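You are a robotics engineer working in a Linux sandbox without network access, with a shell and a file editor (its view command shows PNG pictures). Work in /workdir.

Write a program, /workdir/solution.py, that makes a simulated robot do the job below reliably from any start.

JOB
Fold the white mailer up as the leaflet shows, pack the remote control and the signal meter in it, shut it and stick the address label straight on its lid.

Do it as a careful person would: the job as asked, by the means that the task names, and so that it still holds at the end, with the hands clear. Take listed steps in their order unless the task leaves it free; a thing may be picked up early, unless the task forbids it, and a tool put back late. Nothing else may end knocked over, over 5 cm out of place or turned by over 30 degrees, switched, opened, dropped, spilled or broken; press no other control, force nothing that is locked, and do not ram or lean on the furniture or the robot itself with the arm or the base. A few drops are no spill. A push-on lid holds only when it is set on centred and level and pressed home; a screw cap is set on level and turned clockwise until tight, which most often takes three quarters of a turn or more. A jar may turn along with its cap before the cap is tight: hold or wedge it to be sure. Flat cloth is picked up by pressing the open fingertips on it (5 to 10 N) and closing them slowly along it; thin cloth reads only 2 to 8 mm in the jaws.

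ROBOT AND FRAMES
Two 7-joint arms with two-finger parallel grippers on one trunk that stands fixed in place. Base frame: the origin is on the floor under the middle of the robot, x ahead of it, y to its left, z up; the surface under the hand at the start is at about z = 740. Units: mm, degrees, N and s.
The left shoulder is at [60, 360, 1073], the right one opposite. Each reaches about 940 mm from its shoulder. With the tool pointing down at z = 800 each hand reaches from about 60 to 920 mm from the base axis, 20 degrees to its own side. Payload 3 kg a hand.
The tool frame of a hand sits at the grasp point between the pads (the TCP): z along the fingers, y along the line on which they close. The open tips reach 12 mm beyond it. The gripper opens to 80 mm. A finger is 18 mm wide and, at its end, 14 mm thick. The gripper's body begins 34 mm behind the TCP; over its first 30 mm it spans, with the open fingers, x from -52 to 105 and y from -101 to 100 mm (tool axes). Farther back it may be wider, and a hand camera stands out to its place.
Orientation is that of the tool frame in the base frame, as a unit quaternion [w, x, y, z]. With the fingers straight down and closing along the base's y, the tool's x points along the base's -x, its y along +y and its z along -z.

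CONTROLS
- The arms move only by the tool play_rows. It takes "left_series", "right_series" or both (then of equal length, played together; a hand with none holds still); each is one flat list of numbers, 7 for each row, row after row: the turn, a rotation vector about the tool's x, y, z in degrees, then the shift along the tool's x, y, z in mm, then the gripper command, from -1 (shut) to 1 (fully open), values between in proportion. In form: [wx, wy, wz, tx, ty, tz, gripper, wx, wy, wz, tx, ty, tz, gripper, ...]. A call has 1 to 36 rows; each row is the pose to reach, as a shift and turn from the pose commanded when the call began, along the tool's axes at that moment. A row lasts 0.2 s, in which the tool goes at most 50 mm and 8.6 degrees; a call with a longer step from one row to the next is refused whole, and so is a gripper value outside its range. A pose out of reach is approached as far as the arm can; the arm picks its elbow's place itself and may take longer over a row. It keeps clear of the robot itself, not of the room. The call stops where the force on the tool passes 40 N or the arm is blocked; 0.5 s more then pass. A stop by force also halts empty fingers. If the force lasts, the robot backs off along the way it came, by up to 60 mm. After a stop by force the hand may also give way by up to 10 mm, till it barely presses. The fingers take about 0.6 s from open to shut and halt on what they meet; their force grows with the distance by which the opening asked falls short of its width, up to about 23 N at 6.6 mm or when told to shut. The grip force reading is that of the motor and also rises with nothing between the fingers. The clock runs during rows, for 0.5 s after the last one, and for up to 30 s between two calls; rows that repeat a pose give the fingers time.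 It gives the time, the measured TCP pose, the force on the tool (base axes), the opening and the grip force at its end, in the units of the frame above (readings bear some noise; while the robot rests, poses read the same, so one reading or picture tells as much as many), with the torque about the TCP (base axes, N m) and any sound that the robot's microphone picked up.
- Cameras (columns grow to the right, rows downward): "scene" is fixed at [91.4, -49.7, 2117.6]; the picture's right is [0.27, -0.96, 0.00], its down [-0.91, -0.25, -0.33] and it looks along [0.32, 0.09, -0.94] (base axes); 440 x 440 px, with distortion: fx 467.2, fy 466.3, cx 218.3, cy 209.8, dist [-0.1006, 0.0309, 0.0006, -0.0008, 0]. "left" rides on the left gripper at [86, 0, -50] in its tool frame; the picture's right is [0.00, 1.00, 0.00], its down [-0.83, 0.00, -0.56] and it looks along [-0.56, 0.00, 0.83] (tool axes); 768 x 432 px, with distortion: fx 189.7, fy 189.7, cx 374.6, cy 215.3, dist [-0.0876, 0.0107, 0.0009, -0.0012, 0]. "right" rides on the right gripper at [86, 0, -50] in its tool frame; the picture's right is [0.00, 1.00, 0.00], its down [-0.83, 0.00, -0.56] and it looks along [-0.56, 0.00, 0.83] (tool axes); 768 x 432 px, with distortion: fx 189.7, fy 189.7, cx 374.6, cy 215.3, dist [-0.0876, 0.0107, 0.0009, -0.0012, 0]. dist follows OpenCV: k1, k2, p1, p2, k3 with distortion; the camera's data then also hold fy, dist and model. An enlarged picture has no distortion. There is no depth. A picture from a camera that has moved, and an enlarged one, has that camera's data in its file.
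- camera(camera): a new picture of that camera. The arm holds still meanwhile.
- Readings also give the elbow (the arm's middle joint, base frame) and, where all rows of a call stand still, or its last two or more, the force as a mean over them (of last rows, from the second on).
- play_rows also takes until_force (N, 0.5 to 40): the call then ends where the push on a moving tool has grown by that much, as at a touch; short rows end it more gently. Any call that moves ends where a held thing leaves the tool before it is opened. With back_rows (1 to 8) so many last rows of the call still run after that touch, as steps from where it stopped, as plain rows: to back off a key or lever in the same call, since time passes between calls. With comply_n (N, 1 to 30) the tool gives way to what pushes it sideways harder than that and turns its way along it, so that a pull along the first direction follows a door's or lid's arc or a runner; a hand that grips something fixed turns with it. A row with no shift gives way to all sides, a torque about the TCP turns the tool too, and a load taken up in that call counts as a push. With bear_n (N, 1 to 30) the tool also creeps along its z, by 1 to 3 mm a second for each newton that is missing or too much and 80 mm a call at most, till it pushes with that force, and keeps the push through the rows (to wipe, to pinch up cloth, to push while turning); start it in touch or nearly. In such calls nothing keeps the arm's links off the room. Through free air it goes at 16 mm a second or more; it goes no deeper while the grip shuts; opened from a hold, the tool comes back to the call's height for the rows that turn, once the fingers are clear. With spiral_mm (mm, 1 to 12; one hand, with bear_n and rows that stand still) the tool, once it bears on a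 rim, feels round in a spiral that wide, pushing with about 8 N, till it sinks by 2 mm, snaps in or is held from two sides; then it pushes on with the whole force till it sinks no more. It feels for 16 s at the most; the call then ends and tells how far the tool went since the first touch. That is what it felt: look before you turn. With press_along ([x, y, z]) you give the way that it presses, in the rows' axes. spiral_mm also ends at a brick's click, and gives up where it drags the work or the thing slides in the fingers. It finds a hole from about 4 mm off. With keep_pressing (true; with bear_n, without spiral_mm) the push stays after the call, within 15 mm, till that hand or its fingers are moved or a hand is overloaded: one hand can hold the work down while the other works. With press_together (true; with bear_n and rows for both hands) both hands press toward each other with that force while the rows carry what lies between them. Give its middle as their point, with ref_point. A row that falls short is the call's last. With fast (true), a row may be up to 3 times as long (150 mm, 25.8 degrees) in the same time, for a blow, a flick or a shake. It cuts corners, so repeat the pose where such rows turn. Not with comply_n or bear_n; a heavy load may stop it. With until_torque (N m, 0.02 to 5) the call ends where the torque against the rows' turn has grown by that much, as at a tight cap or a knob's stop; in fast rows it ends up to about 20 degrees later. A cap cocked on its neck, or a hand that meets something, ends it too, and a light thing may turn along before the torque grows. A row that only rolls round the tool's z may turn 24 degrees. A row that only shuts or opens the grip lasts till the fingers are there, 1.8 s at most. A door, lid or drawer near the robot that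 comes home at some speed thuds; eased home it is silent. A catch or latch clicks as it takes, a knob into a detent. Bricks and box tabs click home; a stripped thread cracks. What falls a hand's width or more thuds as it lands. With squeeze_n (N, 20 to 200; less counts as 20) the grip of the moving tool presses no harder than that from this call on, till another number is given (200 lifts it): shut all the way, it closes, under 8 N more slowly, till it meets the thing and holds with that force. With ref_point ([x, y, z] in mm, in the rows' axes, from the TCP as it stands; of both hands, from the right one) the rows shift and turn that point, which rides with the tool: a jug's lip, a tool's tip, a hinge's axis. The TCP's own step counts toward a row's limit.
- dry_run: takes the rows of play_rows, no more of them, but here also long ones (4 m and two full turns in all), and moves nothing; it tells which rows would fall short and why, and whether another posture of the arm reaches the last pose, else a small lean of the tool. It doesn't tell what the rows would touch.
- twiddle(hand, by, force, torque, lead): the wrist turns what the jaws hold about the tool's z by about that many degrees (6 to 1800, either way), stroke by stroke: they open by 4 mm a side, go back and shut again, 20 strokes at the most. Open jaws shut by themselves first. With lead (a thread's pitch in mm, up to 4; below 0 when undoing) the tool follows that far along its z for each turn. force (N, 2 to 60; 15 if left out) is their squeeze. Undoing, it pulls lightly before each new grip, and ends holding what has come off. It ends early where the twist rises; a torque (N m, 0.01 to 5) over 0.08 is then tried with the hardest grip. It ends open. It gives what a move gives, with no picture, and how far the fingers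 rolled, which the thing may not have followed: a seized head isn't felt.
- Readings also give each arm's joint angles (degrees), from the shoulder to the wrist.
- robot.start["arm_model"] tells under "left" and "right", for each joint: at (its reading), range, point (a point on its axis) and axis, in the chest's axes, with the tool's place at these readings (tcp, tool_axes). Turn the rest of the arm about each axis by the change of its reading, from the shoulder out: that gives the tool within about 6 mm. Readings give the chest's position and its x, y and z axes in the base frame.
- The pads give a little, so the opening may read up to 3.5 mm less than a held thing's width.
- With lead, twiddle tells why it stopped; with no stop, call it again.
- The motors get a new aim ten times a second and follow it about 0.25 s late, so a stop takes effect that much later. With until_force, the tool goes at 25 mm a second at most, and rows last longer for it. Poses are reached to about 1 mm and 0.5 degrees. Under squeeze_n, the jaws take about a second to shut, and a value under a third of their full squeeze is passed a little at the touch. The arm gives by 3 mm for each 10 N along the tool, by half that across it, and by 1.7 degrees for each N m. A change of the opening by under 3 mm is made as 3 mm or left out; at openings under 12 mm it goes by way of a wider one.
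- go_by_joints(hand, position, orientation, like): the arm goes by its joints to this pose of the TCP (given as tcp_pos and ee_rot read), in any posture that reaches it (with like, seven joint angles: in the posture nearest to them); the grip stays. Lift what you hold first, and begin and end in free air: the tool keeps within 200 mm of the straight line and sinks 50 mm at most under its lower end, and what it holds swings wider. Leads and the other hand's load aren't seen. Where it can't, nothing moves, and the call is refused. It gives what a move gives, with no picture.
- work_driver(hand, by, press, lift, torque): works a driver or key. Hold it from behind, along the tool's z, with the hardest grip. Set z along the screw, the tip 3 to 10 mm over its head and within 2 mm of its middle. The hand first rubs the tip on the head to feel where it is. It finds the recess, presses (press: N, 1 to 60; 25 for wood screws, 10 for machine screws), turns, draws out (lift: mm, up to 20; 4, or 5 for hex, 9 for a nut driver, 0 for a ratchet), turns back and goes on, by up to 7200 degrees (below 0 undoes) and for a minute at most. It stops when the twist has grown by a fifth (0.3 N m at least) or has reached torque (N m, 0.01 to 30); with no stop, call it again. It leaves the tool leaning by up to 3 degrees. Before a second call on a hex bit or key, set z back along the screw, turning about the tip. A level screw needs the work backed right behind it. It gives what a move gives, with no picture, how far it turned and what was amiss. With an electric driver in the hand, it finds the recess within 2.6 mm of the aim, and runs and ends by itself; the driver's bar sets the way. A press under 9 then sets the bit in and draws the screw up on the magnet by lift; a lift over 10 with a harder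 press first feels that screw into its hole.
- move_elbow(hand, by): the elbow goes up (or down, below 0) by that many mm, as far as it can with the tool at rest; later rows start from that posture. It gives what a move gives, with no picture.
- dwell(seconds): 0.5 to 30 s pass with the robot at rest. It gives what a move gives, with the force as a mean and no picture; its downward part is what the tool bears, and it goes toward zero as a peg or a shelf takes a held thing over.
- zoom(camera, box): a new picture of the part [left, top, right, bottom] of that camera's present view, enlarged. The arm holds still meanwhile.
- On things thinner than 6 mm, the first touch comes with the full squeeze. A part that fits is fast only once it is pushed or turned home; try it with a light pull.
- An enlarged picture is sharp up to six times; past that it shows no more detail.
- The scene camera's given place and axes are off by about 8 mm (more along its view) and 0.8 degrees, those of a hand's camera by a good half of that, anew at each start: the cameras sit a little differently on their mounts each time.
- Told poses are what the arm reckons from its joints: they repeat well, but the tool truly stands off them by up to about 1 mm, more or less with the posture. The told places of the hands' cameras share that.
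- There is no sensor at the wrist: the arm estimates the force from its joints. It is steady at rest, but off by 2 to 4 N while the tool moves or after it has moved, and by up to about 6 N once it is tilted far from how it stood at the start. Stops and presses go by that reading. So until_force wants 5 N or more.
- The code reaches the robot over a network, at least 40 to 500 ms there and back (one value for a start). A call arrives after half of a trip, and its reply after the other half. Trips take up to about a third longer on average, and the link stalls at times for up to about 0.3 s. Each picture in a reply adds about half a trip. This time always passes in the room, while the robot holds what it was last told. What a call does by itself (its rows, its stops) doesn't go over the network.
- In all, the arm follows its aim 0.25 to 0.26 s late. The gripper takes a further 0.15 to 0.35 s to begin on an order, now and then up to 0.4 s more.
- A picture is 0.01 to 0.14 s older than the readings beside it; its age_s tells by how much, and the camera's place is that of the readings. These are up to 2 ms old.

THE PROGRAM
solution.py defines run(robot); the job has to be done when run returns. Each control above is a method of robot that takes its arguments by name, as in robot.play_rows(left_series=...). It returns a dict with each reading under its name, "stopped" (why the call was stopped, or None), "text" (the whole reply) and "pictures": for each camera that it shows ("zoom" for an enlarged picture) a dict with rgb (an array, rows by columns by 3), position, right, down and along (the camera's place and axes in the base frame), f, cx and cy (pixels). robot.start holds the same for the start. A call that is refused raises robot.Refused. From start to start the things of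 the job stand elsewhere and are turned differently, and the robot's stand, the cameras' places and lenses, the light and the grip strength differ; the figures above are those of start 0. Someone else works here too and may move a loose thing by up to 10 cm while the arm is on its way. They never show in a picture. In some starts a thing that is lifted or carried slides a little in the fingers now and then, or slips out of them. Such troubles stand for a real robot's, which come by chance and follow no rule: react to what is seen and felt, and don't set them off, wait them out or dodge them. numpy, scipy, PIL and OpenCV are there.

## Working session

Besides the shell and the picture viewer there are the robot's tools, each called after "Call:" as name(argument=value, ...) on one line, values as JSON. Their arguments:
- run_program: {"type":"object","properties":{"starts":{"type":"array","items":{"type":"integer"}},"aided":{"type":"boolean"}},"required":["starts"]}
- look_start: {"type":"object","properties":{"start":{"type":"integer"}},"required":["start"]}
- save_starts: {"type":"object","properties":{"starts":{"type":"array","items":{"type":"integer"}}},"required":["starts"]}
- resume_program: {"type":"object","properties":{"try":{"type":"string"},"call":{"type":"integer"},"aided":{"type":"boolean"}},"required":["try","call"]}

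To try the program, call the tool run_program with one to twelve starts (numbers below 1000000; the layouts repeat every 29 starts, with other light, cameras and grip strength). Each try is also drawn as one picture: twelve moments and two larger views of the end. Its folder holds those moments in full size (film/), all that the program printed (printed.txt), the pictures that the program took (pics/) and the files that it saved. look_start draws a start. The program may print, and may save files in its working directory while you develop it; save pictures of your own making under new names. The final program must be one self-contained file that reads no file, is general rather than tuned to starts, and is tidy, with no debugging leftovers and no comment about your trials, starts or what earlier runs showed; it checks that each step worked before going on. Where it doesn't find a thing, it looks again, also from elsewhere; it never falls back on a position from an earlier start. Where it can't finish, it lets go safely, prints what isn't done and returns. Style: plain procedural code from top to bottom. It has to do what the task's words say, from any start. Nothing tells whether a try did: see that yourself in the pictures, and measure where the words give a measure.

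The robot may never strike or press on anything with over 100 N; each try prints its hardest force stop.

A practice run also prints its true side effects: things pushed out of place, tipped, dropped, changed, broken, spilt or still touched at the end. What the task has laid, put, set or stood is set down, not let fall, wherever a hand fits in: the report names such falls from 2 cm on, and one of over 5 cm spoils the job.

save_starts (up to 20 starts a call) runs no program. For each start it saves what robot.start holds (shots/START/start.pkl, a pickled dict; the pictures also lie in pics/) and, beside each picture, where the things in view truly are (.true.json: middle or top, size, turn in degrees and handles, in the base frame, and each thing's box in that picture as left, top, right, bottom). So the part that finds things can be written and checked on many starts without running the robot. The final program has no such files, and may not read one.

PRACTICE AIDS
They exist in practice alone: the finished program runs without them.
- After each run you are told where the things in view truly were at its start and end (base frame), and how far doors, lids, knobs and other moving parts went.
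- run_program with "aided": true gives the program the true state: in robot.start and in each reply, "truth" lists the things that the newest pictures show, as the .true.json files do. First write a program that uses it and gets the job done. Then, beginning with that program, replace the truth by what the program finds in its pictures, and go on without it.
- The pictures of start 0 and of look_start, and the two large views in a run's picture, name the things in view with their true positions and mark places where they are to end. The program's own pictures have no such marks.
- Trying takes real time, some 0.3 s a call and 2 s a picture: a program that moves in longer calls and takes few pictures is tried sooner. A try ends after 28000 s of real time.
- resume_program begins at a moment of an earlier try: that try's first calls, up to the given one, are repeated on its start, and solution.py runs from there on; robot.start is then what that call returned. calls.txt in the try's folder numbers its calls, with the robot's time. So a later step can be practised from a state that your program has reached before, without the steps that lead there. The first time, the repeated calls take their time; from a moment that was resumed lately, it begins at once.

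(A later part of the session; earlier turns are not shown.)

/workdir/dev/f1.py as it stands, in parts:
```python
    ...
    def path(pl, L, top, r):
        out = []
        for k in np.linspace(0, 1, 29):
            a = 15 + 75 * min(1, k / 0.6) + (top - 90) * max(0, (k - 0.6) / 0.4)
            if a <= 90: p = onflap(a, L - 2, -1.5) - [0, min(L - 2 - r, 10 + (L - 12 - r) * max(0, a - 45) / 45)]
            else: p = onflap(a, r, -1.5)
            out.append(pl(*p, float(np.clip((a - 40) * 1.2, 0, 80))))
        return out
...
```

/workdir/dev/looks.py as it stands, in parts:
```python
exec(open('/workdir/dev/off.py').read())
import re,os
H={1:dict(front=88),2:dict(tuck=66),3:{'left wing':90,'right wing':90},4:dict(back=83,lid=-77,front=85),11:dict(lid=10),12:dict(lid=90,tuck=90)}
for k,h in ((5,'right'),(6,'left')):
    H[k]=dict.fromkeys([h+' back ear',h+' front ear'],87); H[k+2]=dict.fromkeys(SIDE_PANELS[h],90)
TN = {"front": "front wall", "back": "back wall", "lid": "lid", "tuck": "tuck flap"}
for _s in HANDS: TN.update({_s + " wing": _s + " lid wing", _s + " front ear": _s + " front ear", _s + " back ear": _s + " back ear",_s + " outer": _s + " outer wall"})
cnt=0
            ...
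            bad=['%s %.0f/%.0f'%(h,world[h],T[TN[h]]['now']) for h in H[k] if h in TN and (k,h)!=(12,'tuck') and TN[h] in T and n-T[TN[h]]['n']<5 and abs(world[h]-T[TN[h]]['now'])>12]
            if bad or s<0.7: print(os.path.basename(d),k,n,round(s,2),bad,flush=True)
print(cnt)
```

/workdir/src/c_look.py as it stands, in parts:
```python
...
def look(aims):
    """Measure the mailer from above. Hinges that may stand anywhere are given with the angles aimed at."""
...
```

```bash
cd /workdir; cat src/a_core.py; cat dev/fake.py; cat dev/fakeall.sh
```

```text
"""Fold the white mailer, pack the remote control and the signal meter, shut it and stick the label on.

Lengths are in mm and angles in degrees. The mailer's own frame has its origin on the table under the middle
of the floor panel: u runs to the right, v toward the lid and z up. Azimuths count from u toward v.
"""
import cv2
import numpy as np
from scipy.spatial.transform import Rotation

HANDS = ("left", "right")
SIDE = {"left": -1, "right": 1}
OTHER = {"left": "right", "right": "left"}
TABLE = 740.0
DOWN = np.diag([-1.0, 1.0, -1.0])
TIP = (0, 0, 12)
CAMERA = (86, 0, -50)
SHOULDER = {"left": np.array([60, 360, 1073.0]), "right": np.array([60, -360, 1073.0])}
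ELBOW_OUT = (-105, 28, 100, 15, 0, -30, 0)  # changes to the joint angles of an arm's natural posture
ELBOW_IN = (55, 28, -42, 0, -15, -30, 25)
SQUARE = (0, 0, -90)  # a frame in which u is the robot's right and v is straight ahead
ITEMS = ("remote", "meter")

arm = {}    # the robot, its last reply, and the pose and opening asked of each hand
world = {}  # what has been measured: places, hinge angles, camera mounts, colours


class Trouble(Exception):
    """A step did not go as planned."""


# ---------------------------------------------------------------- geometry

def turn(axis, degrees):
    return cv2.Rodrigues(np.radians(degrees) * np.array(axis, float))[0]


def spin(degrees):
    return turn((0, 0, 1), degrees)


def unit(degrees):
    return np.array([np.cos(np.radians(degrees)), np.sin(np.radians(degrees))])


def wrap(degrees, period=360):
    return (degrees + period / 2) % period - period / 2


def rectangle(u0, u1, v0, v1):
    return np.array([(u0, v0), (u1, v0), (u1, v1), (u0, v1)], float)


def place(name):
    return np.array([world[name, "x"], world[name, "y"], world[name, "yaw"]])


def set_place(name, where):
    world[name, "x"], world[name, "y"], world[name, "yaw"] = map(float, where)


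def laid(outline, where):
    """An outline carried from a thing's own frame to its place on the table."""
    return np.asarray(outline, float) @ spin(where[2])[:2, :2].T + where[:2]


def point(u, v, z, where=None):
    x, y, yaw = place("box") if where is None else where
    return np.array([x, y, TABLE]) + spin(yaw) @ (u, v, z)


def along_box(vector):
    return np.asarray(vector, float) @ spin(world["box", "yaw"])


def tool(camera, tilt=0, toward=0, where=None):
    """Fingers down with the camera at an azimuth, then the tips swung by tilt toward another azimuth."""
    yaw = world["box", "yaw"] if where is None else where[2]
    return spin(yaw) @ turn((*unit(toward - 90), 0), tilt) @ spin(camera - 180) @ DOWN


def leaning(camera, lean):
    return tool(camera, lean, camera + 180)


def at(u, v, z, axes, opening=0, spot=TIP, where=None):
    """The pose that brings a spot of the tool to a point of the mailer's frame."""
    return point(u, v, z, where) - axes @ np.array(spot, float), axes, opening


def lowest_at(u, v, z, axes, opening=0, across=0):
    """The pose that brings the lowest line of the rounded fingertips to a point."""
    return at(u, v, z + 1.5, axes, opening, (7.5 * np.clip(-20 * axes[2, 0], -1, 1), across, 10.5))


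def mirrored(hand, azimuth):
    return azimuth if hand == "right" else 180 - azimuth


# ---------------------------------------------------------------- motion

def measured(hand):
    w, x, y, z = arm["reply"][hand + "_ee_rot"]
    return np.array(arm["reply"][hand + "_tcp_pos"], float), Rotation.from_quat([x, y, z, w]).as_matrix()


def tip(hand):
    position, axes = measured(hand)
    return along_box(position + axes @ TIP - point(0, 0, 0))


def force(hand):
    return along_box(arm["reply"][hand + "_wrist_force"])


def width(hand):
    return arm["reply"][hand + "_width"]


def off_shoulder(hand, position, axes):
    """A position moved away from the shoulder, where the elbow cannot bend far enough for an upright hand."""
    wrist = position - 210 * axes[:, 2] - SHOULDER[hand]
    distance = np.linalg.norm(wrist[:2])
    short = 88 + np.sqrt(max(0, 210 ** 2 - wrist[2] ** 2)) - distance
    return position + np.append(wrist[:2] / distance, 0) * max(0, short) * (axes[2, 2] < -0.9)


def rows_along(hand, way, mm, degrees):
    position, axes, _ = arm[hand]
    rows = []
    for goal, goal_axes, opening in way:
        swing = Rotation.from_matrix(axes.T @ goal_axes).as_rotvec(degrees=True)
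        count = int(max(1, np.ceil(np.linalg.norm(goal - position) / mm), np.ceil(np.linalg.norm(swing) / degrees)))
        for part in np.arange(1, count + 1) / count:
            turned = axes @ turn(swing, part)
            rows.append((off_shoulder(hand, position + (goal - position) * part, turned), turned, opening))
        position, axes = goal, goal_axes
    return rows


def move(ways, mm=40, degrees=8, slack=12, **options):
    """Play one list of poses (position, axes, opening) for each hand, at most mm and degrees a row."""
    rows = {hand: rows_along(hand, way, mm, degrees) for hand, way in ways.items()}
    count, arm["busy"] = max(map(len, rows.values())), next(iter(ways))
    for first in range(0, count, 36):
        batch = {hand: [mine[min(k, len(mine) - 1)] for k in range(first, min(first + 36, count))]
                 for hand, mine in rows.items()}
        series = {}
        for hand, mine in batch.items():
            start, start_axes, _ = arm[hand]
            series[hand + "_series"] = [float(number) for position, axes, opening in mine for number in (
                *Rotation.from_matrix(start_axes.T @ axes).as_rotvec(degrees=True),
                *((position - start) @ start_axes), np.clip(opening / 40 - 1, -1, 1))]
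        reply = arm["reply"] = arm["robot"].play_rows(**series, **options)
        arm["clicks"] += "click" in str(reply.get("heard"))
        stop = reply["stopped"]
        for hand, mine in batch.items():
            astray = stop or "bear_n" in options or f"{hand} hand out of reach" in reply["text"]
            arm[hand] = (*measured(hand), mine[-1][2]) if astray else mine[-1]
        if stop and ("left the tool" in stop or "until_force" in options):
            return False
        if stop:
            raise Trouble("a move was stopped: " + stop)
        for hand in batch:
            if np.linalg.norm(measured(hand)[0] - arm[hand][0]) > slack:
                raise Trouble(f"the {hand} hand fell short of its aim")
    return True


def go(hand, *way, **options):
    return move({hand: way}, **options)


def persist(hand, *way, **options):
    """Follow a short way, and finish it slowly where a jolt of the card stops the move."""
    try:
        go(hand, *way, **options)
    except Trouble:
        go(hand, *way[-1:] * 3, mm=1.5)


def shifted(hand, by=(0, 0, 0), opening=None):
    position, axes, asked = arm[hand]
    return position + by, axes, asked if opening is None else opening


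def jaws(hand, opening, rows=4, **options):
    go(hand, *[shifted(hand, opening=opening)] * rows, **options)
    return width(hand)


def wait(seconds):
    arm["reply"] = arm["robot"].dwell(seconds=seconds)


def edge_on(ways, newtons):
    """Go slowly from pose to pose till the push on the hands has grown by some newtons. Tells at which pose."""
    free = {hand: force(hand) for hand in ways}
    for step, poses in enumerate(zip(*ways.values())):
        move({hand: [pose] for hand, pose in zip(ways, poses)}, mm=2.5, slack=25)
        if np.mean([np.linalg.norm(force(hand) - free[hand]) for hand in ways]) > newtons:
            break
    return step


def feel_table(poses):
    """Set fingertips gently on the table, where their poses would just touch it. Tells how high each one met it."""
    def raised(heights):
        return {hand: [(position + (0, 0, heights[hand]), *rest)] for hand, (position, *rest) in poses.items()}

    for z, mm in ((40, 30), (6, 11)):
        move(raised(dict.fromkeys(poses, z)), mm=mm)
    move(raised(dict.fromkeys(poses, -1)), mm=1.2, until_force=30)
    met = {hand: measured(hand)[0][2] - pose[0][2] for hand, pose in poses.items()}
    if max(met.values()) > 2.1:
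        raise Trouble("a finger came down on something")
    move(raised({hand: z + 3 for hand, z in met.items()}))
    return met


def bear(hand, newtons, by=(0, 0, 0), rows=6):
    """Press straight down and keep the push while the other hand works."""
    down = [float(number) for number in -arm[hand][1][2]]
    go(hand, *[shifted(hand, by)] * rows, bear_n=newtons, keep_pressing=True, press_along=down)


def lift_off(hand, by=20):
    pose = shifted(hand, (0, 0, by))
    go(hand, pose, pose, mm=15, slack=99)
    arm[hand] = (*measured(hand), pose[2])


def natural_joints(hand, position, axes):
    bearing = SIDE[hand] * np.degrees(np.arctan2(*(position - SHOULDER[hand])[1::-1]))
    camera = wrap(SIDE[hand] * np.degrees(np.arctan2(axes[1, 0], axes[0, 0])) + 90) + 90
    return [bearing, -10, 0, 145, 0, 40, bearing - camera]


def forward(hand, joints):
    """The pose of the tool, and a point on each joint's axis and its direction, at some joint angles."""
    start = arm["robot"].start
    model = start["arm_model"][hand]
    axes, origin = np.array(start["chest axes"]).T, np.array(start["chest position"], float)
    pivots, directions = [], []
    for pivot, direction, angle in zip(model["point"], model["axis"], joints - np.array(model["at"])):
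        pivots.append(origin + axes @ pivot)
        directions.append(axes @ direction)
        axes = axes @ turn(direction, angle)
        origin = pivots[-1] - axes @ pivot
    return origin + axes @ model["tcp"], axes @ np.array(model["tool_axes"]).T, np.array(pivots), np.array(directions)


def by_joints(hand, position, axes, like=None):
    """Tells whether the robot found a way."""
    x, y, z, w = Rotation.from_matrix(axes).as_quat().tolist()
    posture = {} if like is None else {"like": [float(angle) for angle in like]}
    try:
        arm["reply"] = arm["robot"].go_by_joints(hand=hand, position=position.tolist(), orientation=[w, x, y, z], **posture)
    except arm["robot"].Refused:
        return False
    if arm["reply"]["stopped"]:
        arm[hand] = (*measured(hand), arm[hand][2])
        raise Trouble("a move was stopped: " + arm["reply"]["stopped"])
    arm[hand] = (position, axes, arm[hand][2])
    return True


def travel(hand, pose, joints=None):
    """Go through free air into the given posture or one with the elbow up: at once, in stages or by way of another."""
    position, axes = off_shoulder(hand, *pose[:2]), pose[1]
    like = natural_joints(hand, position, axes) if joints is None else joints
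    for _ in range(2):
        if by_joints(hand, position, axes, like):
            return
        for stage in np.linspace(arm["reply"][hand + "_joint angles"], like, 6)[1:-1]:
            spot, turned = forward(hand, stage)[:2]
            by_joints(hand, np.append(spot[:2], max(spot[2], TABLE + 280)), turned, stage)
        if by_joints(hand, position, axes, like):
            return
        if not by_joints(hand, position, axes):
            raise Trouble(f"the {hand} arm found no way")
"""Kinematic stand-in for the robot: checks reach, joint limits and arm-arm distance for every layout."""
import sys,time,pickle,traceback; sys.path.insert(0,'/workdir/dev')
import glob
exec(compile(''.join(open(f).read() for f in sorted(glob.glob('/workdir/src/[a-h]_*.py'))).replace('for hand in fingers) < 1.5','for hand in fingers) < -1').replace('7.5 < width(hand) < 12','True'),'sol','exec'))
np.set_printoptions(precision=0,suppress=True,linewidth=200)
import os; V=os.environ.get('V')
ST=pickle.load(open('/workdir/shots/1/start.pkl','rb'))
def seg(a,b,n=6): return np.linspace(a,b,n)
class Fake:
    Refused=RuntimeError
    def __init__(s):
        s.start=ST; s.q={h:np.array(ST[h+'_joint angles'],float) for h in HANDS}; s.w={h:80 for h in HANDS}; s.notes={}; s.t=0; s.last=0
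    def note(s,kind,val):
        fr=[f.name for f in traceback.extract_stack() if f.filename=='sol' and f.name not in('go','move','<lambda>','achieve','fold_box','run','fill_box','shut_box','label_box','jaws','travel','bring_hands','bear','rise')]
        fr=fr or ['survey']
        k=(fr[0] if fr[0]!='make_ready' or len(fr)<2 else fr[1])+':'+kind; s.notes[k]=max(s.notes.get(k,0),round(val))
    def track(s,h,p,R,q,it=12):
        low,high=np.array(ST['arm_model'][h]['range']).T
        for i in range(it):
            p1,R1,P,A=forward(h,q); e=np.append((p-p1)/300,cv2.Rodrigues(R@R1.T)[0])
            if abs(e).max()<0.002 and i: break
            J=np.hstack([np.cross(A,p1-P)/300,A]).T
            for _ in range(2):
                d=np.degrees(J.T@np.linalg.solve(J@J.T+0.001*np.eye(6),e)); J[:,((q<=low)&(d<0))|((q>=high)&(d>0))]=0
            q=np.clip(q+d*min(1,15/(abs(d).max()+1e-9)),low,high)
        p1,R1,P,A=forward(h,q); return q,np.linalg.norm(p1-p)+100*np.linalg.norm(cv2.Rodrigues(R@R1.T)[0])
    def body(s,h):
        p,R,P,A=forward(h,s.q[h])
        pts=np.vstack([seg(P[1],P[3]),seg(P[3],P[4],8),seg(P[4],P[6],3),seg(P[6],p-110*R[:,2],2),p+seg((0,-72,-66),(0,72,-66))@R.T,p+np.array([(86,0,-62),(0,0,0)])@R.T])
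        return pts,np.array([65]*6+[55]*8+[55]*3+[45]*2+[33]*6+[20,10])
    def check(s):
        (a,ra),(b,rb)=s.body('left'),s.body('right')
        d=(np.linalg.norm(a[:,None]-b,axis=2)-ra[:,None]-rb).min()
        if d<-2: s.note('arms',-d)
        for pts,r in((a,ra),(b,rb)):
            d=(under(s.top,pts[:-8])+TABLE-pts[:-8,2]+r[:-8]*0.7).max()
            if d>0: s.note('link',d)
    def reply(s):
        r={'stopped':None,'text':'','heard':'click'}
        for h in HANDS:
            p,R=s.pose[h]; x,y,z,w=Rotation.from_matrix(R).as_quat()
            r.update({h+'_tcp_pos':p,h+'_ee_rot':[w,x,y,z],h+'_width':s.w[h],h+'_wrist_force':[0,0,0],h+'_joint angles':s.q[h]})
        return r
    def play_rows(s,**kw):
        base=dict(s.pose); rows={h:np.reshape(kw[h+'_series'],(-1,7)) for h in HANDS if h+'_series' in kw}
        for k in range(len(next(iter(rows.values())))):
            for h,r in rows.items():
                p,R=base[h]; s.pose[h]=(p+R@r[k,3:6],R@turn(r[k,:3],1)); s.w[h]=max((r[k,6]+1)*40,s.held)
                q,e=s.track(h,*s.pose[h],s.q[h]); s.q[h]=q
                if e>3:
                    s.note('reach'+h[0],e)
                    if V and e>s.last+8: s.last=e; print('  reach',h,round(e),s.pose[h][0],q,[f.name+':'+str(f.lineno) for f in traceback.extract_stack()[-6:-2]])
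                elif k==0: s.last=0
                P=s.pose[h][0]+hand_points(s.pose[h][1],s.w[h]); t=under(s.top,P); d=np.where(t>0,t+TABLE-P[:,2],0).max()
                if d>0 and not s.free: s.note('hit'+h[0],d)
            if k%2==0: s.check()
            s.t+=0.2
        s.t+=0.8
        return s.reply()
    def go_by_joints(s,hand,position,orientation,like):
        w,x,y,z=orientation; s.pose[hand]=(np.array(position),Rotation.from_quat([x,y,z,w]).as_matrix())
        s.q[hand],e=s.track(hand,*s.pose[hand],np.array(like),60); s.t+=2
        if e>3: s.note('go'+hand[0],e)
        s.check(); return s.reply()
    def dwell(s,seconds): s.t+=seconds; return s.reply()
L=pickle.load(open('/workdir/dev/layouts.pkl','rb'))
def look(**k): bring_hands(overhead()); return {}
def relocate(h,n): fake.held=SIZES[n][1] if n!='label' else 0; fake.free=n=='label'; return 0
def lies_inside(n): fake.held=3; return True
def label_is_on(): return True
def close_view(*a): return None
def fit_edges(*a): return {'label':(9,9)}
def recover(t): fake.notes['TROUBLE '+str(t)]=1; rise()
def survey(): 
    world.update(L[layout]); world['packed']=[]; world['edge']=max(244,world['leaflet','x']-465); fake.top=heights(('label','leaflet'),2)
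    for poses in (overhead(z=270), overhead(0, 0, 250, 0, 260), overhead(90, 0, 130, 130, 290),overhead(0, 0, 220, 60, 330), overhead()): move({hand: [pose] for hand, pose in poses.items()})
_c=choose_label_grip
def choose_label_grip(*a):
    t=time.time(); r=_c(*a); fake.notes[f'{r[0]} {r[1]}']=round(time.time()-t); return r
_p=park
def park(n,t): _p(n,t); fake.notes['park '+n]=place(n); fake.held=3
_s=slide_blank
def slide_blank(g,p): _s(g,p); fake.notes['S%d'%len(fake.notes)]=place('box')
_r=roll_side
def roll_side(h): fake.notes['ROLL'+h[0]]=place('box'); _r(h)
_d=drag
def drag(p): _d(p); fake.held=3; fake.notes['D%d'%len(fake.notes)]=place('box')
for layout in map(int,sys.argv[1:]):
    fake=Fake(); world.clear(); arm['reply']=ST; fake.pose={h:measured(h) for h in HANDS}; fake.held=3; fake.free=False
    run(fake); print(layout,'t=%.0f'%fake.t,' '.join(f'{k}={v}' for k,v in fake.notes.items()),flush=True)
cd /workdir; (python dev/fake.py $(seq 0 14) > /tmp/f1.txt 2>&1 &  python dev/fake.py $(seq 15 28) > /tmp/f2.txt 2>&1; wait); cat /tmp/f1.txt /tmp/f2.txt | grep -v "^The m" | sed 's/\. / /g; s/\.\]/]/g; s/  */ /g; s/ lay_label:arms=[0-9]*//; s/ raise_back_wall:arms=3//; s/ -90\]/]/g; s/ 270\]/]/g; s/[SD][0-9]*=\[ */[/g; s/ROLLr=\[[^]]*\] //; s/park /P/g; s/remote=\[[^]]*\]/r/; s/meter=\[[^]]*\]/m/' > /tmp/fall.txt; grep ":\|TROUBLE" /tmp/fall.txt
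```

```bash
cd /workdir; cat > /tmp/looks2.py <<'EOF'
src=open('/workdir/dev/looks.py').read()
src=src.replace("import re,os","""import re,os
import inspect
_t=open('/workdir/src/c_look.py').read()
_t=_t[_t.index('def fit_box'):_t.index('def look(')].replace('    _, found, best','    global FITS; FITS=fits\\n    _, found, best')
exec(_t)""")
src=src.replace("if bad or s<0.7: print(os.path.basename(d),k,n,round(s,2),bad,flush=True)",
"""hs=[h for h in H[k] if h in TN and (k,h)!=(12,'tuck') and TN[h] in T and n-T[TN[h]]['n']<5]
            errs=[max([abs(min(f[2][h],90 if h.endswith(('ear','lid')) else 999)-T[TN[h]]['now']) for h in hs]+[0]) for f in FITS]
            OUT.append((os.path.basename(d),k,n,[f[0] for f in FITS],[f[1] for f in FITS],errs,[T[TN[h]]['now'] for h in hs]))""").replace("cnt=0","cnt=0; OUT=[]")
exec(src)
pickle.dump(OUT,open('/tmp/looks_%s.pkl'%sys.argv[1],'wb'))
EOF
(python /tmp/looks2.py 100 089 > /tmp/l1.txt 2>&1 & python /tmp/looks2.py 102 092 > /tmp/l2.txt 2>&1; wait); cat /tmp/l1.txt /tmp/l2.txt
```

```text
183
183
```

```bash
cd /workdir; cat src/f_pack.py src/g_label.py
```

```text
# ---------------------------------------------------------------- the remote control and the meter

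def item_grip(where, camera, z, opening=0, roll=0):
    return at(0, 0, z, tool(camera, roll, 90, where), opening, where=where)


def outward_camera(hand, where):
    """Of an item's two ends, the azimuth of the one that points to a hand's own side."""
    return 0 if SIDE[hand] * np.sin(np.radians(where[2])) < 0 else 180


def pick_up(hand, name):
    """Take an item from the table by its long sides. Gives the side of it on which the camera is."""
    breadth = SIZES[name][1]
    bring_hands({hand: item_grip(place(name), outward_camera(hand, place(name)), 200, 80),
                 OTHER[hand]: aside(OTHER[hand])})
    if relocate(hand, name) == np.inf:
        search_for(name)
    for _ in range(4):
        camera = outward_camera(hand, place(name))
        top = heights(("box", "label", "leaflet"))
        if collides(top, item_grip(place(name), camera, 6, breadth + 24)):
            camera = 180 - camera
        if wrist_roll(hand, item_grip(place(name), camera, 75)) > 60:
            rise()
            travel(hand, item_grip(place(name), camera, 200, 80))
        go(hand, item_grip(place(name), camera, 75, 80), mm=25)
        moved = relocate(hand, name)
        if moved < 12:
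            break
        if moved == np.inf:
            search_for(name)
    else:
        raise Trouble(f"the {name} does not lie still")
    camera = min((0, 180), key=lambda side: np.linalg.norm(tool(side, where=place(name)) - arm[hand][1]))
    go(hand, item_grip(place(name), camera, 32, breadth + 22), mm=12)
    if not go(hand, item_grip(place(name), camera, 6, breadth + 22), mm=5, until_force=9):
        raise Trouble(f"a finger came down on something by the {name}")
    if abs(jaws(hand, 0, 6) - breadth) > 4:
        raise Trouble(f"the {name} was not between the fingers")
    arm["holding"] = (hand, place(name), camera)
    carry(hand, name, item_grip(place(name), camera, 40))
    return camera


def carry(hand, name, *way):
    go(hand, *way, mm=20, degrees=6)
    if abs(width(hand) - SIZES[name][1]) > 6:
        arm["holding"] = None
        raise Trouble(f"the {name} slipped out of the fingers")


def set_down(hand, where, camera):
    go(hand, item_grip(where, camera, 40), mm=20, degrees=6)
    go(hand, item_grip(where, camera, 5), mm=3, until_force=7)
    arm["holding"] = None
    jaws(hand, width(hand) + 16)
    go(hand, shifted(hand, (0, 0, 60)), mm=20)


def search_for(name):
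    """Look over the whole table for a thing that is not where it was."""
    rise()
    for x in (420, 560):
        bring_hands({hand: watching(hand, x, 30 - SIDE[hand] * 280, 400) for hand in HANDS})
        if find([wide_view(hand) for hand in HANDS], name):
            return
    raise Trouble(f"the {name} was not found")


def park(name, taken):
    """Lay an item down on the nearest free part of the table."""
    hand = "left" if world[name, "y"] > world["box", "y"] else "right"
    camera = pick_up(hand, name)
    start = place(name)
    things = ["label", "leaflet", *(other for other in loose_items() if other != name)]
    busy = taken | (heights(["box", *things]) > 0) | ~on_table(15) | (abs(GRID[..., 1]) < 310)
    room = cv2.distanceTransform(np.uint8(~busy), cv2.DIST_L2, 5) * CELL
    top, outline = heights(["box", *things]), rim(footprint(name), 10)[0][:, :2]
    options = []
    for middle in GRID[::4, ::4][room[::4, ::4] > 30]:
        for swing in (0, 45, -45, 90, -90):
            where = np.array([*middle, start[2] + swing])
            gap = under(room, laid(outline, where)).min()
            options.append((np.linalg.norm(middle - start[:2]) + abs(swing) / 2 + 12 * max(0, 40 - gap), *where))
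    for _, *where in sorted(options):
        pose = item_grip(where, camera, 6, 80)
        if within_reach(hand, pose) and wrist_roll(hand, pose) < 130 and not collides(top, pose):
            carry(hand, name, item_grip(start, camera, 130), item_grip(where, camera, 130))
            set_down(hand, where, camera)
            set_place(name, where)
            return
    raise Trouble(f"there is no free place for the {name}")


def pack(name):
    """Lower an item lengthwise into the box, till it or the palm is just short of touching."""
    hand = "left" if world[name, "y"] > world["box", "y"] else "right"
    camera, where = pick_up(hand, name), place("box")
    inside = mirrored(hand, 0)
    z = 31 if world["packed"] else 19.5
    carry(hand, name, item_grip(place(name), camera, 135))
    if wrist_roll(hand, item_grip(where, inside, 135)) > 120:
        travel(hand, item_grip(where, inside, 150))
    carry(hand, name, item_grip(where, inside, 135, roll=4), item_grip(where, inside, 80, roll=4))
    go(hand, item_grip(where, inside, z, roll=4), mm=3.5, until_force=8)
    if tip(hand)[2] > z + 14:
        raise Trouble(f"the {name} caught on the rim")
    arm["holding"] = None
    jaws(hand, SIZES[name][1] + 7)
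    go(hand, shifted(hand, (0, 0, 110)), mm=15)


def lies_inside(name):
    """Whether the remote's black or the meter's yellow shows over the floor of the box."""
    red, green, blue = np.hstack([tones_over(hand, (-64, 64), (-30, 40), 19) for hand in HANDS])
    return np.mean(red < 0.5 if name == "remote" else green > 1.1 * blue) > 0.03


# ---------------------------------------------------------------- the lid

def on_lid(swing, radius, tuck=0, further=0, above=1.5):
    """(v, z) by the outside of the lid, or further on by the tuck flap. The swing is 0 laid back and 180 shut."""
    return (52.5, 60.5) + radius * unit(swing) + further * unit(swing + tuck) + above * unit(swing + tuck - 90)


def fence(azimuth, distance, z=36):
    """Open fingers that lean in on the front or the back wall."""
    return at(*(distance + 3) * unit(azimuth), z, leaning(azimuth, 45), 80, (-6, 0, 9))


def swing_lid(front, back):
    """Take the lid far over from behind, so that it stays about upright, while the other hand steadies the box."""
    pusher, holder = leaning(90, 55), leaning(270, 28)

    def behind(swing, gap=0):
        clear = 3 + gap + 14 * max(0, unit(35 - swing)[1])
        return at(0, *on_lid(swing, 86, above=1.5 + clear), pusher, 50, (np.interp(swing, (115, 135), (-6, 6)), 0, 9))

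    start = np.clip(world["back"] + world["lid"], 0, 90)
    first = behind(start, 5)
    away = first[0] - 45 * pusher[:, 2] + (0, 0, -15)
    bring_hands({back: (away + (0, 0, 170), *first[1:]), front: at(0, -100, 220, holder, 60)})
    move({back: [(away, *first[1:])], front: [at(0, -100, 120, holder, 60), at(0, -51.5, 80, holder, 60)]}, mm=20)
    go(front, at(0, -51.5, 59, holder, 60), mm=2.5)
    bear(front, 18)
    if tip(front)[2] < 53:
        raise Trouble("the fingers missed the front wall")
    go(back, first, *[behind(swing) for swing in np.linspace(start, 100, 26)], mm=10)
    wait(3)
    lift_off(front, 10)
    go(front, at(0, -85, 68, holder, 80), fence(270, 75), mm=15)
    go(front, fence(270, 53.3), mm=6)
    go(back, *[behind(swing) for swing in np.linspace(100, 127, 8)], mm=10)
    wait(2)
    go(front, fence(270, 120, 45), mm=15)
    go(back, *[behind(swing) for swing in np.linspace(127, 150, 7)], mm=10)
    wait(4)
    go(back, *[behind(swing) for swing in np.linspace(150, 70, 14)], at(0, 140, 190, pusher, 50), mm=20)
    world["lid"] = 10.0


def tuck_in(front, back):
    """Astride lid and tuck flap, fold the flap in and press the lid home; the other hand backs the box."""
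    camera = mirrored(front, 180)

    def pushing(swing, roll, opening, radius=80, up=0):
        axes = tool(camera, roll, 90)
        return at(0, *(on_lid(swing, radius) + (0, up)), axes, opening,
                  (0, np.sign(along_box(axes[:, 1])[1]) * opening / 2, 12))

    def squeezing(swing, tuck):
        lid, flap = on_lid(swing, 80), on_lid(swing, 99.6, tuck, 27)
        roll = np.degrees(np.arctan2(*(lid - flap)[::-1]))
        return at(0, *(lid + flap) / 2, tool(camera, roll, 90), np.linalg.norm(lid - flap))

    start = min(world["back"] + world["lid"] - 8, 136)
    bring_hands({back: fence(90, 170, 230), front: at(0, 0, 240, tool(camera), 80)})
    move({front: [pushing(start, -8, 80, 85, 70)], back: [fence(90, 170, 130)]})
    go(front, *[pushing(swing, np.interp(swing, (90, 144), (-8, 5)), 80, np.interp(swing, (90, 144), (85, 80)))
                for swing in np.linspace(start, 144, 16)], mm=9, degrees=5)
    go(back, fence(90, 110, 45), fence(90, 70))
    go(back, fence(90, 53.3), mm=6)
    go(front, *[squeezing(144, tuck) for tuck in np.linspace(min(72, world["tuck"]), 114, 11)],
       *[squeezing(144, 114)] * 4, *[squeezing(swing, 114) for swing in np.linspace(144, 157, 8)], mm=6, degrees=5)
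    roll = np.degrees(np.arcsin(along_box(arm[front][1][:, 2])[1]))
    go(front, *[pushing(swing, np.interp(swing, (157, 178), (roll, -3)), np.interp(swing, (157, 166), (28, 34)))
                for swing in np.linspace(157, 187, 30)], mm=6, degrees=5, slack=20)
    wait(2)
    go(front, pushing(170, -3, 34), at(0, -40, 200, tool(camera), 34), mm=10)
    go(back, fence(90, 70), fence(90, 170, 130))


# ---------------------------------------------------------------- the label

LABEL_U = 22  # the leaflet shows the label this far to the right of the lid's middle
LABEL_GRIPS = ((36, 0), (38, -15), (38, 15), (41, -30), (41, 30), (45, 0), (45, -45), (45, 45),
               (54, 0), (54, -25), (54, 25), (54, -45), (54, 45))


def solve_joints(hand, pose, joints):
    """Joint angles near the given ones that reach a pose well inside their ranges, or None."""
    low, high = np.array(arm["robot"].start["arm_model"][hand]["range"]).T + [[9], [-9]]
    for _ in range(40):
        position, axes, pivots, directions = forward(hand, joints)
        error = np.append((pose[0] - position) / 300, cv2.Rodrigues(pose[1] @ axes.T)[0])
        if abs(error).max() < 0.004:
            return joints
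        slopes = np.hstack([np.cross(directions, position - pivots) / 300, directions]).T
        for _ in range(2):
            step = np.degrees(slopes.T @ np.linalg.solve(slopes @ slopes.T + 0.003 * np.eye(6), error))
            slopes[:, ((joints <= low) & (step < 0)) | ((joints >= high) & (step > 0))] = 0
        joints = np.clip(joints + step * min(1, 25 / (abs(step).max() + 1e-9)), low, high)
    return None


def posture_for(hand, poses):
    """The posture at the first of some poses from which the arm passes them all most easily, and that ease."""
    low, high = np.array(arm["robot"].start["arm_model"][hand]["range"]).T
    best = (-np.inf, None)
    for wrist in (-110, -50, 50, 110):
        for roll in (-135, 45):
            path = [np.array([natural_joints(hand, *poses[0][:2])[0], 20, 0, 135, wrist, 50, roll], float)]
            for pose in poses:
                path.append(None if path[-1] is None else solve_joints(hand, pose, path[-1]))
            if path[-1] is None:
                continue
            path = np.array(path[1:])
            pivots = np.array([forward(hand, joints)[2] for joints in path])
            ease = min(30, (path - low).min() * 1.5, (high - path).min() * 1.5, path[:, 5].min(),
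                       45 - abs(np.diff(path, axis=0)).max(), (pivots[:, 3, 2].min() - 1080) / 4,
                       (pivots[:, 4:, 0].min() - 170) / 2, (pivots[:, 4:, 2].min() - TABLE - 120) / 2,
                       (np.linalg.norm(pivots - SHOULDER[OTHER[hand]], axis=-1).min() - 250) / 2)
            if ease > best[0]:
                best = (ease, path[0])
    return best


def label_grip(where, grip, u, v, z, opening=0):
    """Jaws above and below the end of a label, which slopes down from them along v; the hand is skewed in its plane."""
    slope, skew, flip = grip
    axes = spin(where[2]) @ turn((1, 0, 0), -slope) @ spin(skew) @ np.array([(-flip, 0, 0), (0, 0, 1), (0, flip, 0)])
    return at(u, v, z, axes, opening, where=where)


def peel_poses(grip):
    """Coming round the label's free end; shutting while the lower finger lifts that end in its arc; peeling it off."""
    slope = grip[0]

    def off(spot, back, up, opening=0):
        v, z = spot + back * unit(180 - slope) + (up + opening / 2) * unit(90 - slope)
        return label_grip(place("label"), grip, 0, v, z, opening)

    lifts = np.linspace(-7 / unit(slope)[0], 28 * unit(slope + 4)[1], 15)
    ends = [(-14 - np.sqrt(28 ** 2 - max(lift, 0) ** 2), 75 + lift) for lift in lifts]
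    return ([off(ends[0], back, up, 56) for back, up in ((75, 55), (25, 0), (-15, 0))],
            [off(end, -15, 0, opening) for end, opening in zip(ends, np.linspace(56, 0, 15))],
            [off((-22, 77), back, up) for back, up in ((14, 4), (25, 12), (40, 34), (90, 70))])


def laying_poses(grip, u=LABEL_U, length=65):
    """Far edge on the lid, then down in an arc round that edge."""
    arc = [(44, 61) + (length - 0.5) * unit(180 - angle) for angle in range(grip[0] + 8, 19, -3)]
    return [label_grip(place("box"), grip, u, v, z) for v, z in [arc[0] + (0, 70), *arc, (45.5 - length, 73.5)]]


def showing_pose(grip):
    return label_grip(place("box"), grip, 0, -120, 170)


def choose_label_grip(hands, laying):
    """The hand, the grip and the postures that suit the feeder best and, if laying, the lid as well."""
    top = heights(("box", "leaflet") if laying else ("leaflet",))
    best = (-np.inf, None)
    for hand in hands:
        for slope, skew in LABEL_GRIPS:
            penalty = abs(skew) / 8 + (slope - 36) / 2 + 6 * (SIDE[hand] * world["label", "y"] > 0)
            for flip in (1, -1):
                grip = (slope, skew, flip)
                near, _, away = peel_poses(grip)
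                ways = [near + away[2:]]
                if laying:
                    lay = laying_poses(grip)
                    ways.append([showing_pose(grip), lay[1], lay[-1], label_grip(place("box"), grip, LABEL_U, -75, 78)])
                if 30 - penalty > best[0] and not any(collides(top, pose) for pose in near):
                    eases, postures = zip(*(posture_for(hand, way) for way in ways))
                    if min(eases) - penalty > best[0]:
                        best = (min(eases) - penalty, (hand, grip, postures))
    if best[1] is None:
        raise Trouble("the label is out of reach")
    return best[1]


def measure_label():
    for _ in range(3):
        x, y, _ = place("label")
        bring_hands({"left": aside("left"), "right": watching("right", np.clip(x - 50, 370, 640), y, 270)})
        moved = relocate("right", "label")
        if moved < 20:
            return
        if moved == np.inf:
            search_for("label")
    raise Trouble("the label was not found")


def take_label(hand):
    """Peel the label off the feeder and hold it up in front of the box. Gives the grip."""
    measure_label()
    _, grip, (taking, showing) = choose_label_grip([hand], True)
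    near, shut, away = peel_poses(grip)
    other = OTHER[hand]
    travel(other, watching(other, 420, SIDE[hand] * 470, 400))
    travel(hand, near[0], taking)
    go(hand, *near[:2], mm=20)
    go(hand, near[2], mm=6)
    persist(hand, *shut, *shut[-1:] * 4)
    persist(hand, *away[:3], mm=4)
    go(hand, away[3], shifted(hand, away[3][0] - away[2][0] + (0, 0, 50)), mm=15)
    travel(hand, showing_pose(grip), showing)
    return grip


def label_in_hand(hand, grip):
    """See from the other hand how the label lies in the jaws: its skew, its offset sideways and its free length."""
    other, yaw = OTHER[hand], world["box", "yaw"]
    axes = spin(yaw) @ turn((1, 0, 0), -grip[0] - 4)
    jaws_at = point(0, -120, 170)
    middle = jaws_at + 23 * axes[:, 1]
    feeder = place("label")
    set_place("label", (*middle[:2], yaw))
    world["label", "rise"], world["label", "roll"] = middle[2] - TABLE - 75, -grip[0] - 4.0
    pose = at(0, 120, 330, tool(90), 80, CAMERA)
    travel(other, pose)
    go(other, pose, pose)
    tally = fit_edges([close_view(other, "label")], "label", {**loose("label", 6, 4), ("label", "roll"): 2})
    offset = (point(0, 0, 75 + world["label", "rise"], place("label")) - jaws_at) @ axes
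    skew = grip[1] + wrap(yaw - world["label", "yaw"]) * unit(grip[0])[0]
    set_place("label", feeder)
    world["label", "rise"] = world["label", "roll"] = 0.0
    if share(tally) < 0.4:
        raise Trouble("the label is not in the fingers")
    return skew, offset[0], 42 + offset[1]


def lay_label(hand):
    """Lay the far end on the lid, pin it with the other hand, and draw the finger out from under the near end."""
    other, grip = OTHER[hand], take_label(hand)
    skew, sideways, length = label_in_hand(hand, grip)
    grip, u, box = (grip[0], skew, grip[2]), LABEL_U - sideways, place("box")
    presser = leaning(90, 45)
    go(other, lowest_at(LABEL_U, 90, 120, presser, 20))
    poses = laying_poses(grip, u, length)
    go(hand, poses[0])
    go(hand, poses[1], mm=12)
    go(hand, *poses[2:], mm=4)
    go(other, lowest_at(LABEL_U, 31, 75, presser, 20), mm=12)
    go(other, lowest_at(LABEL_U, 31, 57, presser, 20), mm=3)
    go(hand, *[label_grip(box, grip, u, 45.5 - length + part / 4, 73.5 + part / 3, part) for part in (4, 8, 12, 12)])
    go(hand, label_grip(box, grip, u, -72, 77.5, 12), mm=2)
    go(hand, label_grip(box, grip, u, -120, 170, 12), mm=20)
    go(other, lowest_at(LABEL_U, 31, 75, presser, 20), mm=6)


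def press_label(hand):
    """Dab the label down from its far end to its near end."""
    axes = tool(270)
    bring_hands({OTHER[hand]: aside(OTHER[hand]), hand: at(LABEL_U, 30, 170, axes, 30)})
    go(hand, at(LABEL_U, 30, 75, axes, 30), mm=25)
    for v in (32, 16, 0, -16, -32):
        for opening in (0, 30):
            go(hand, shifted(hand, (0, 0, 5)), *[at(LABEL_U, v, 66, axes, opening)] * 2, mm=18)
            go(hand, at(LABEL_U, v, 54, axes, opening), mm=2, until_force=8)
    go(hand, at(LABEL_U, -32, 150, axes, 0), mm=20)


def label_is_on():
    """Whether the label's print shows where it belongs on the lid."""
    spots = point(0, 0, 0) + filled([(rectangle(LABEL_U - 24, LABEL_U + 24, -36, 36), 61)]) @ spin(world["box", "yaw"]).T
    view = close_view("right", "box")
    low, high = np.int32(project(view, spots).min(axis=0)), np.int32(project(view, spots).max(axis=0))
    patch = view["tones"][low[1]:high[1], low[0]:high[0], 1]
    return np.mean(patch < 0.7 * np.percentile(patch, 80)) > 0.04
```

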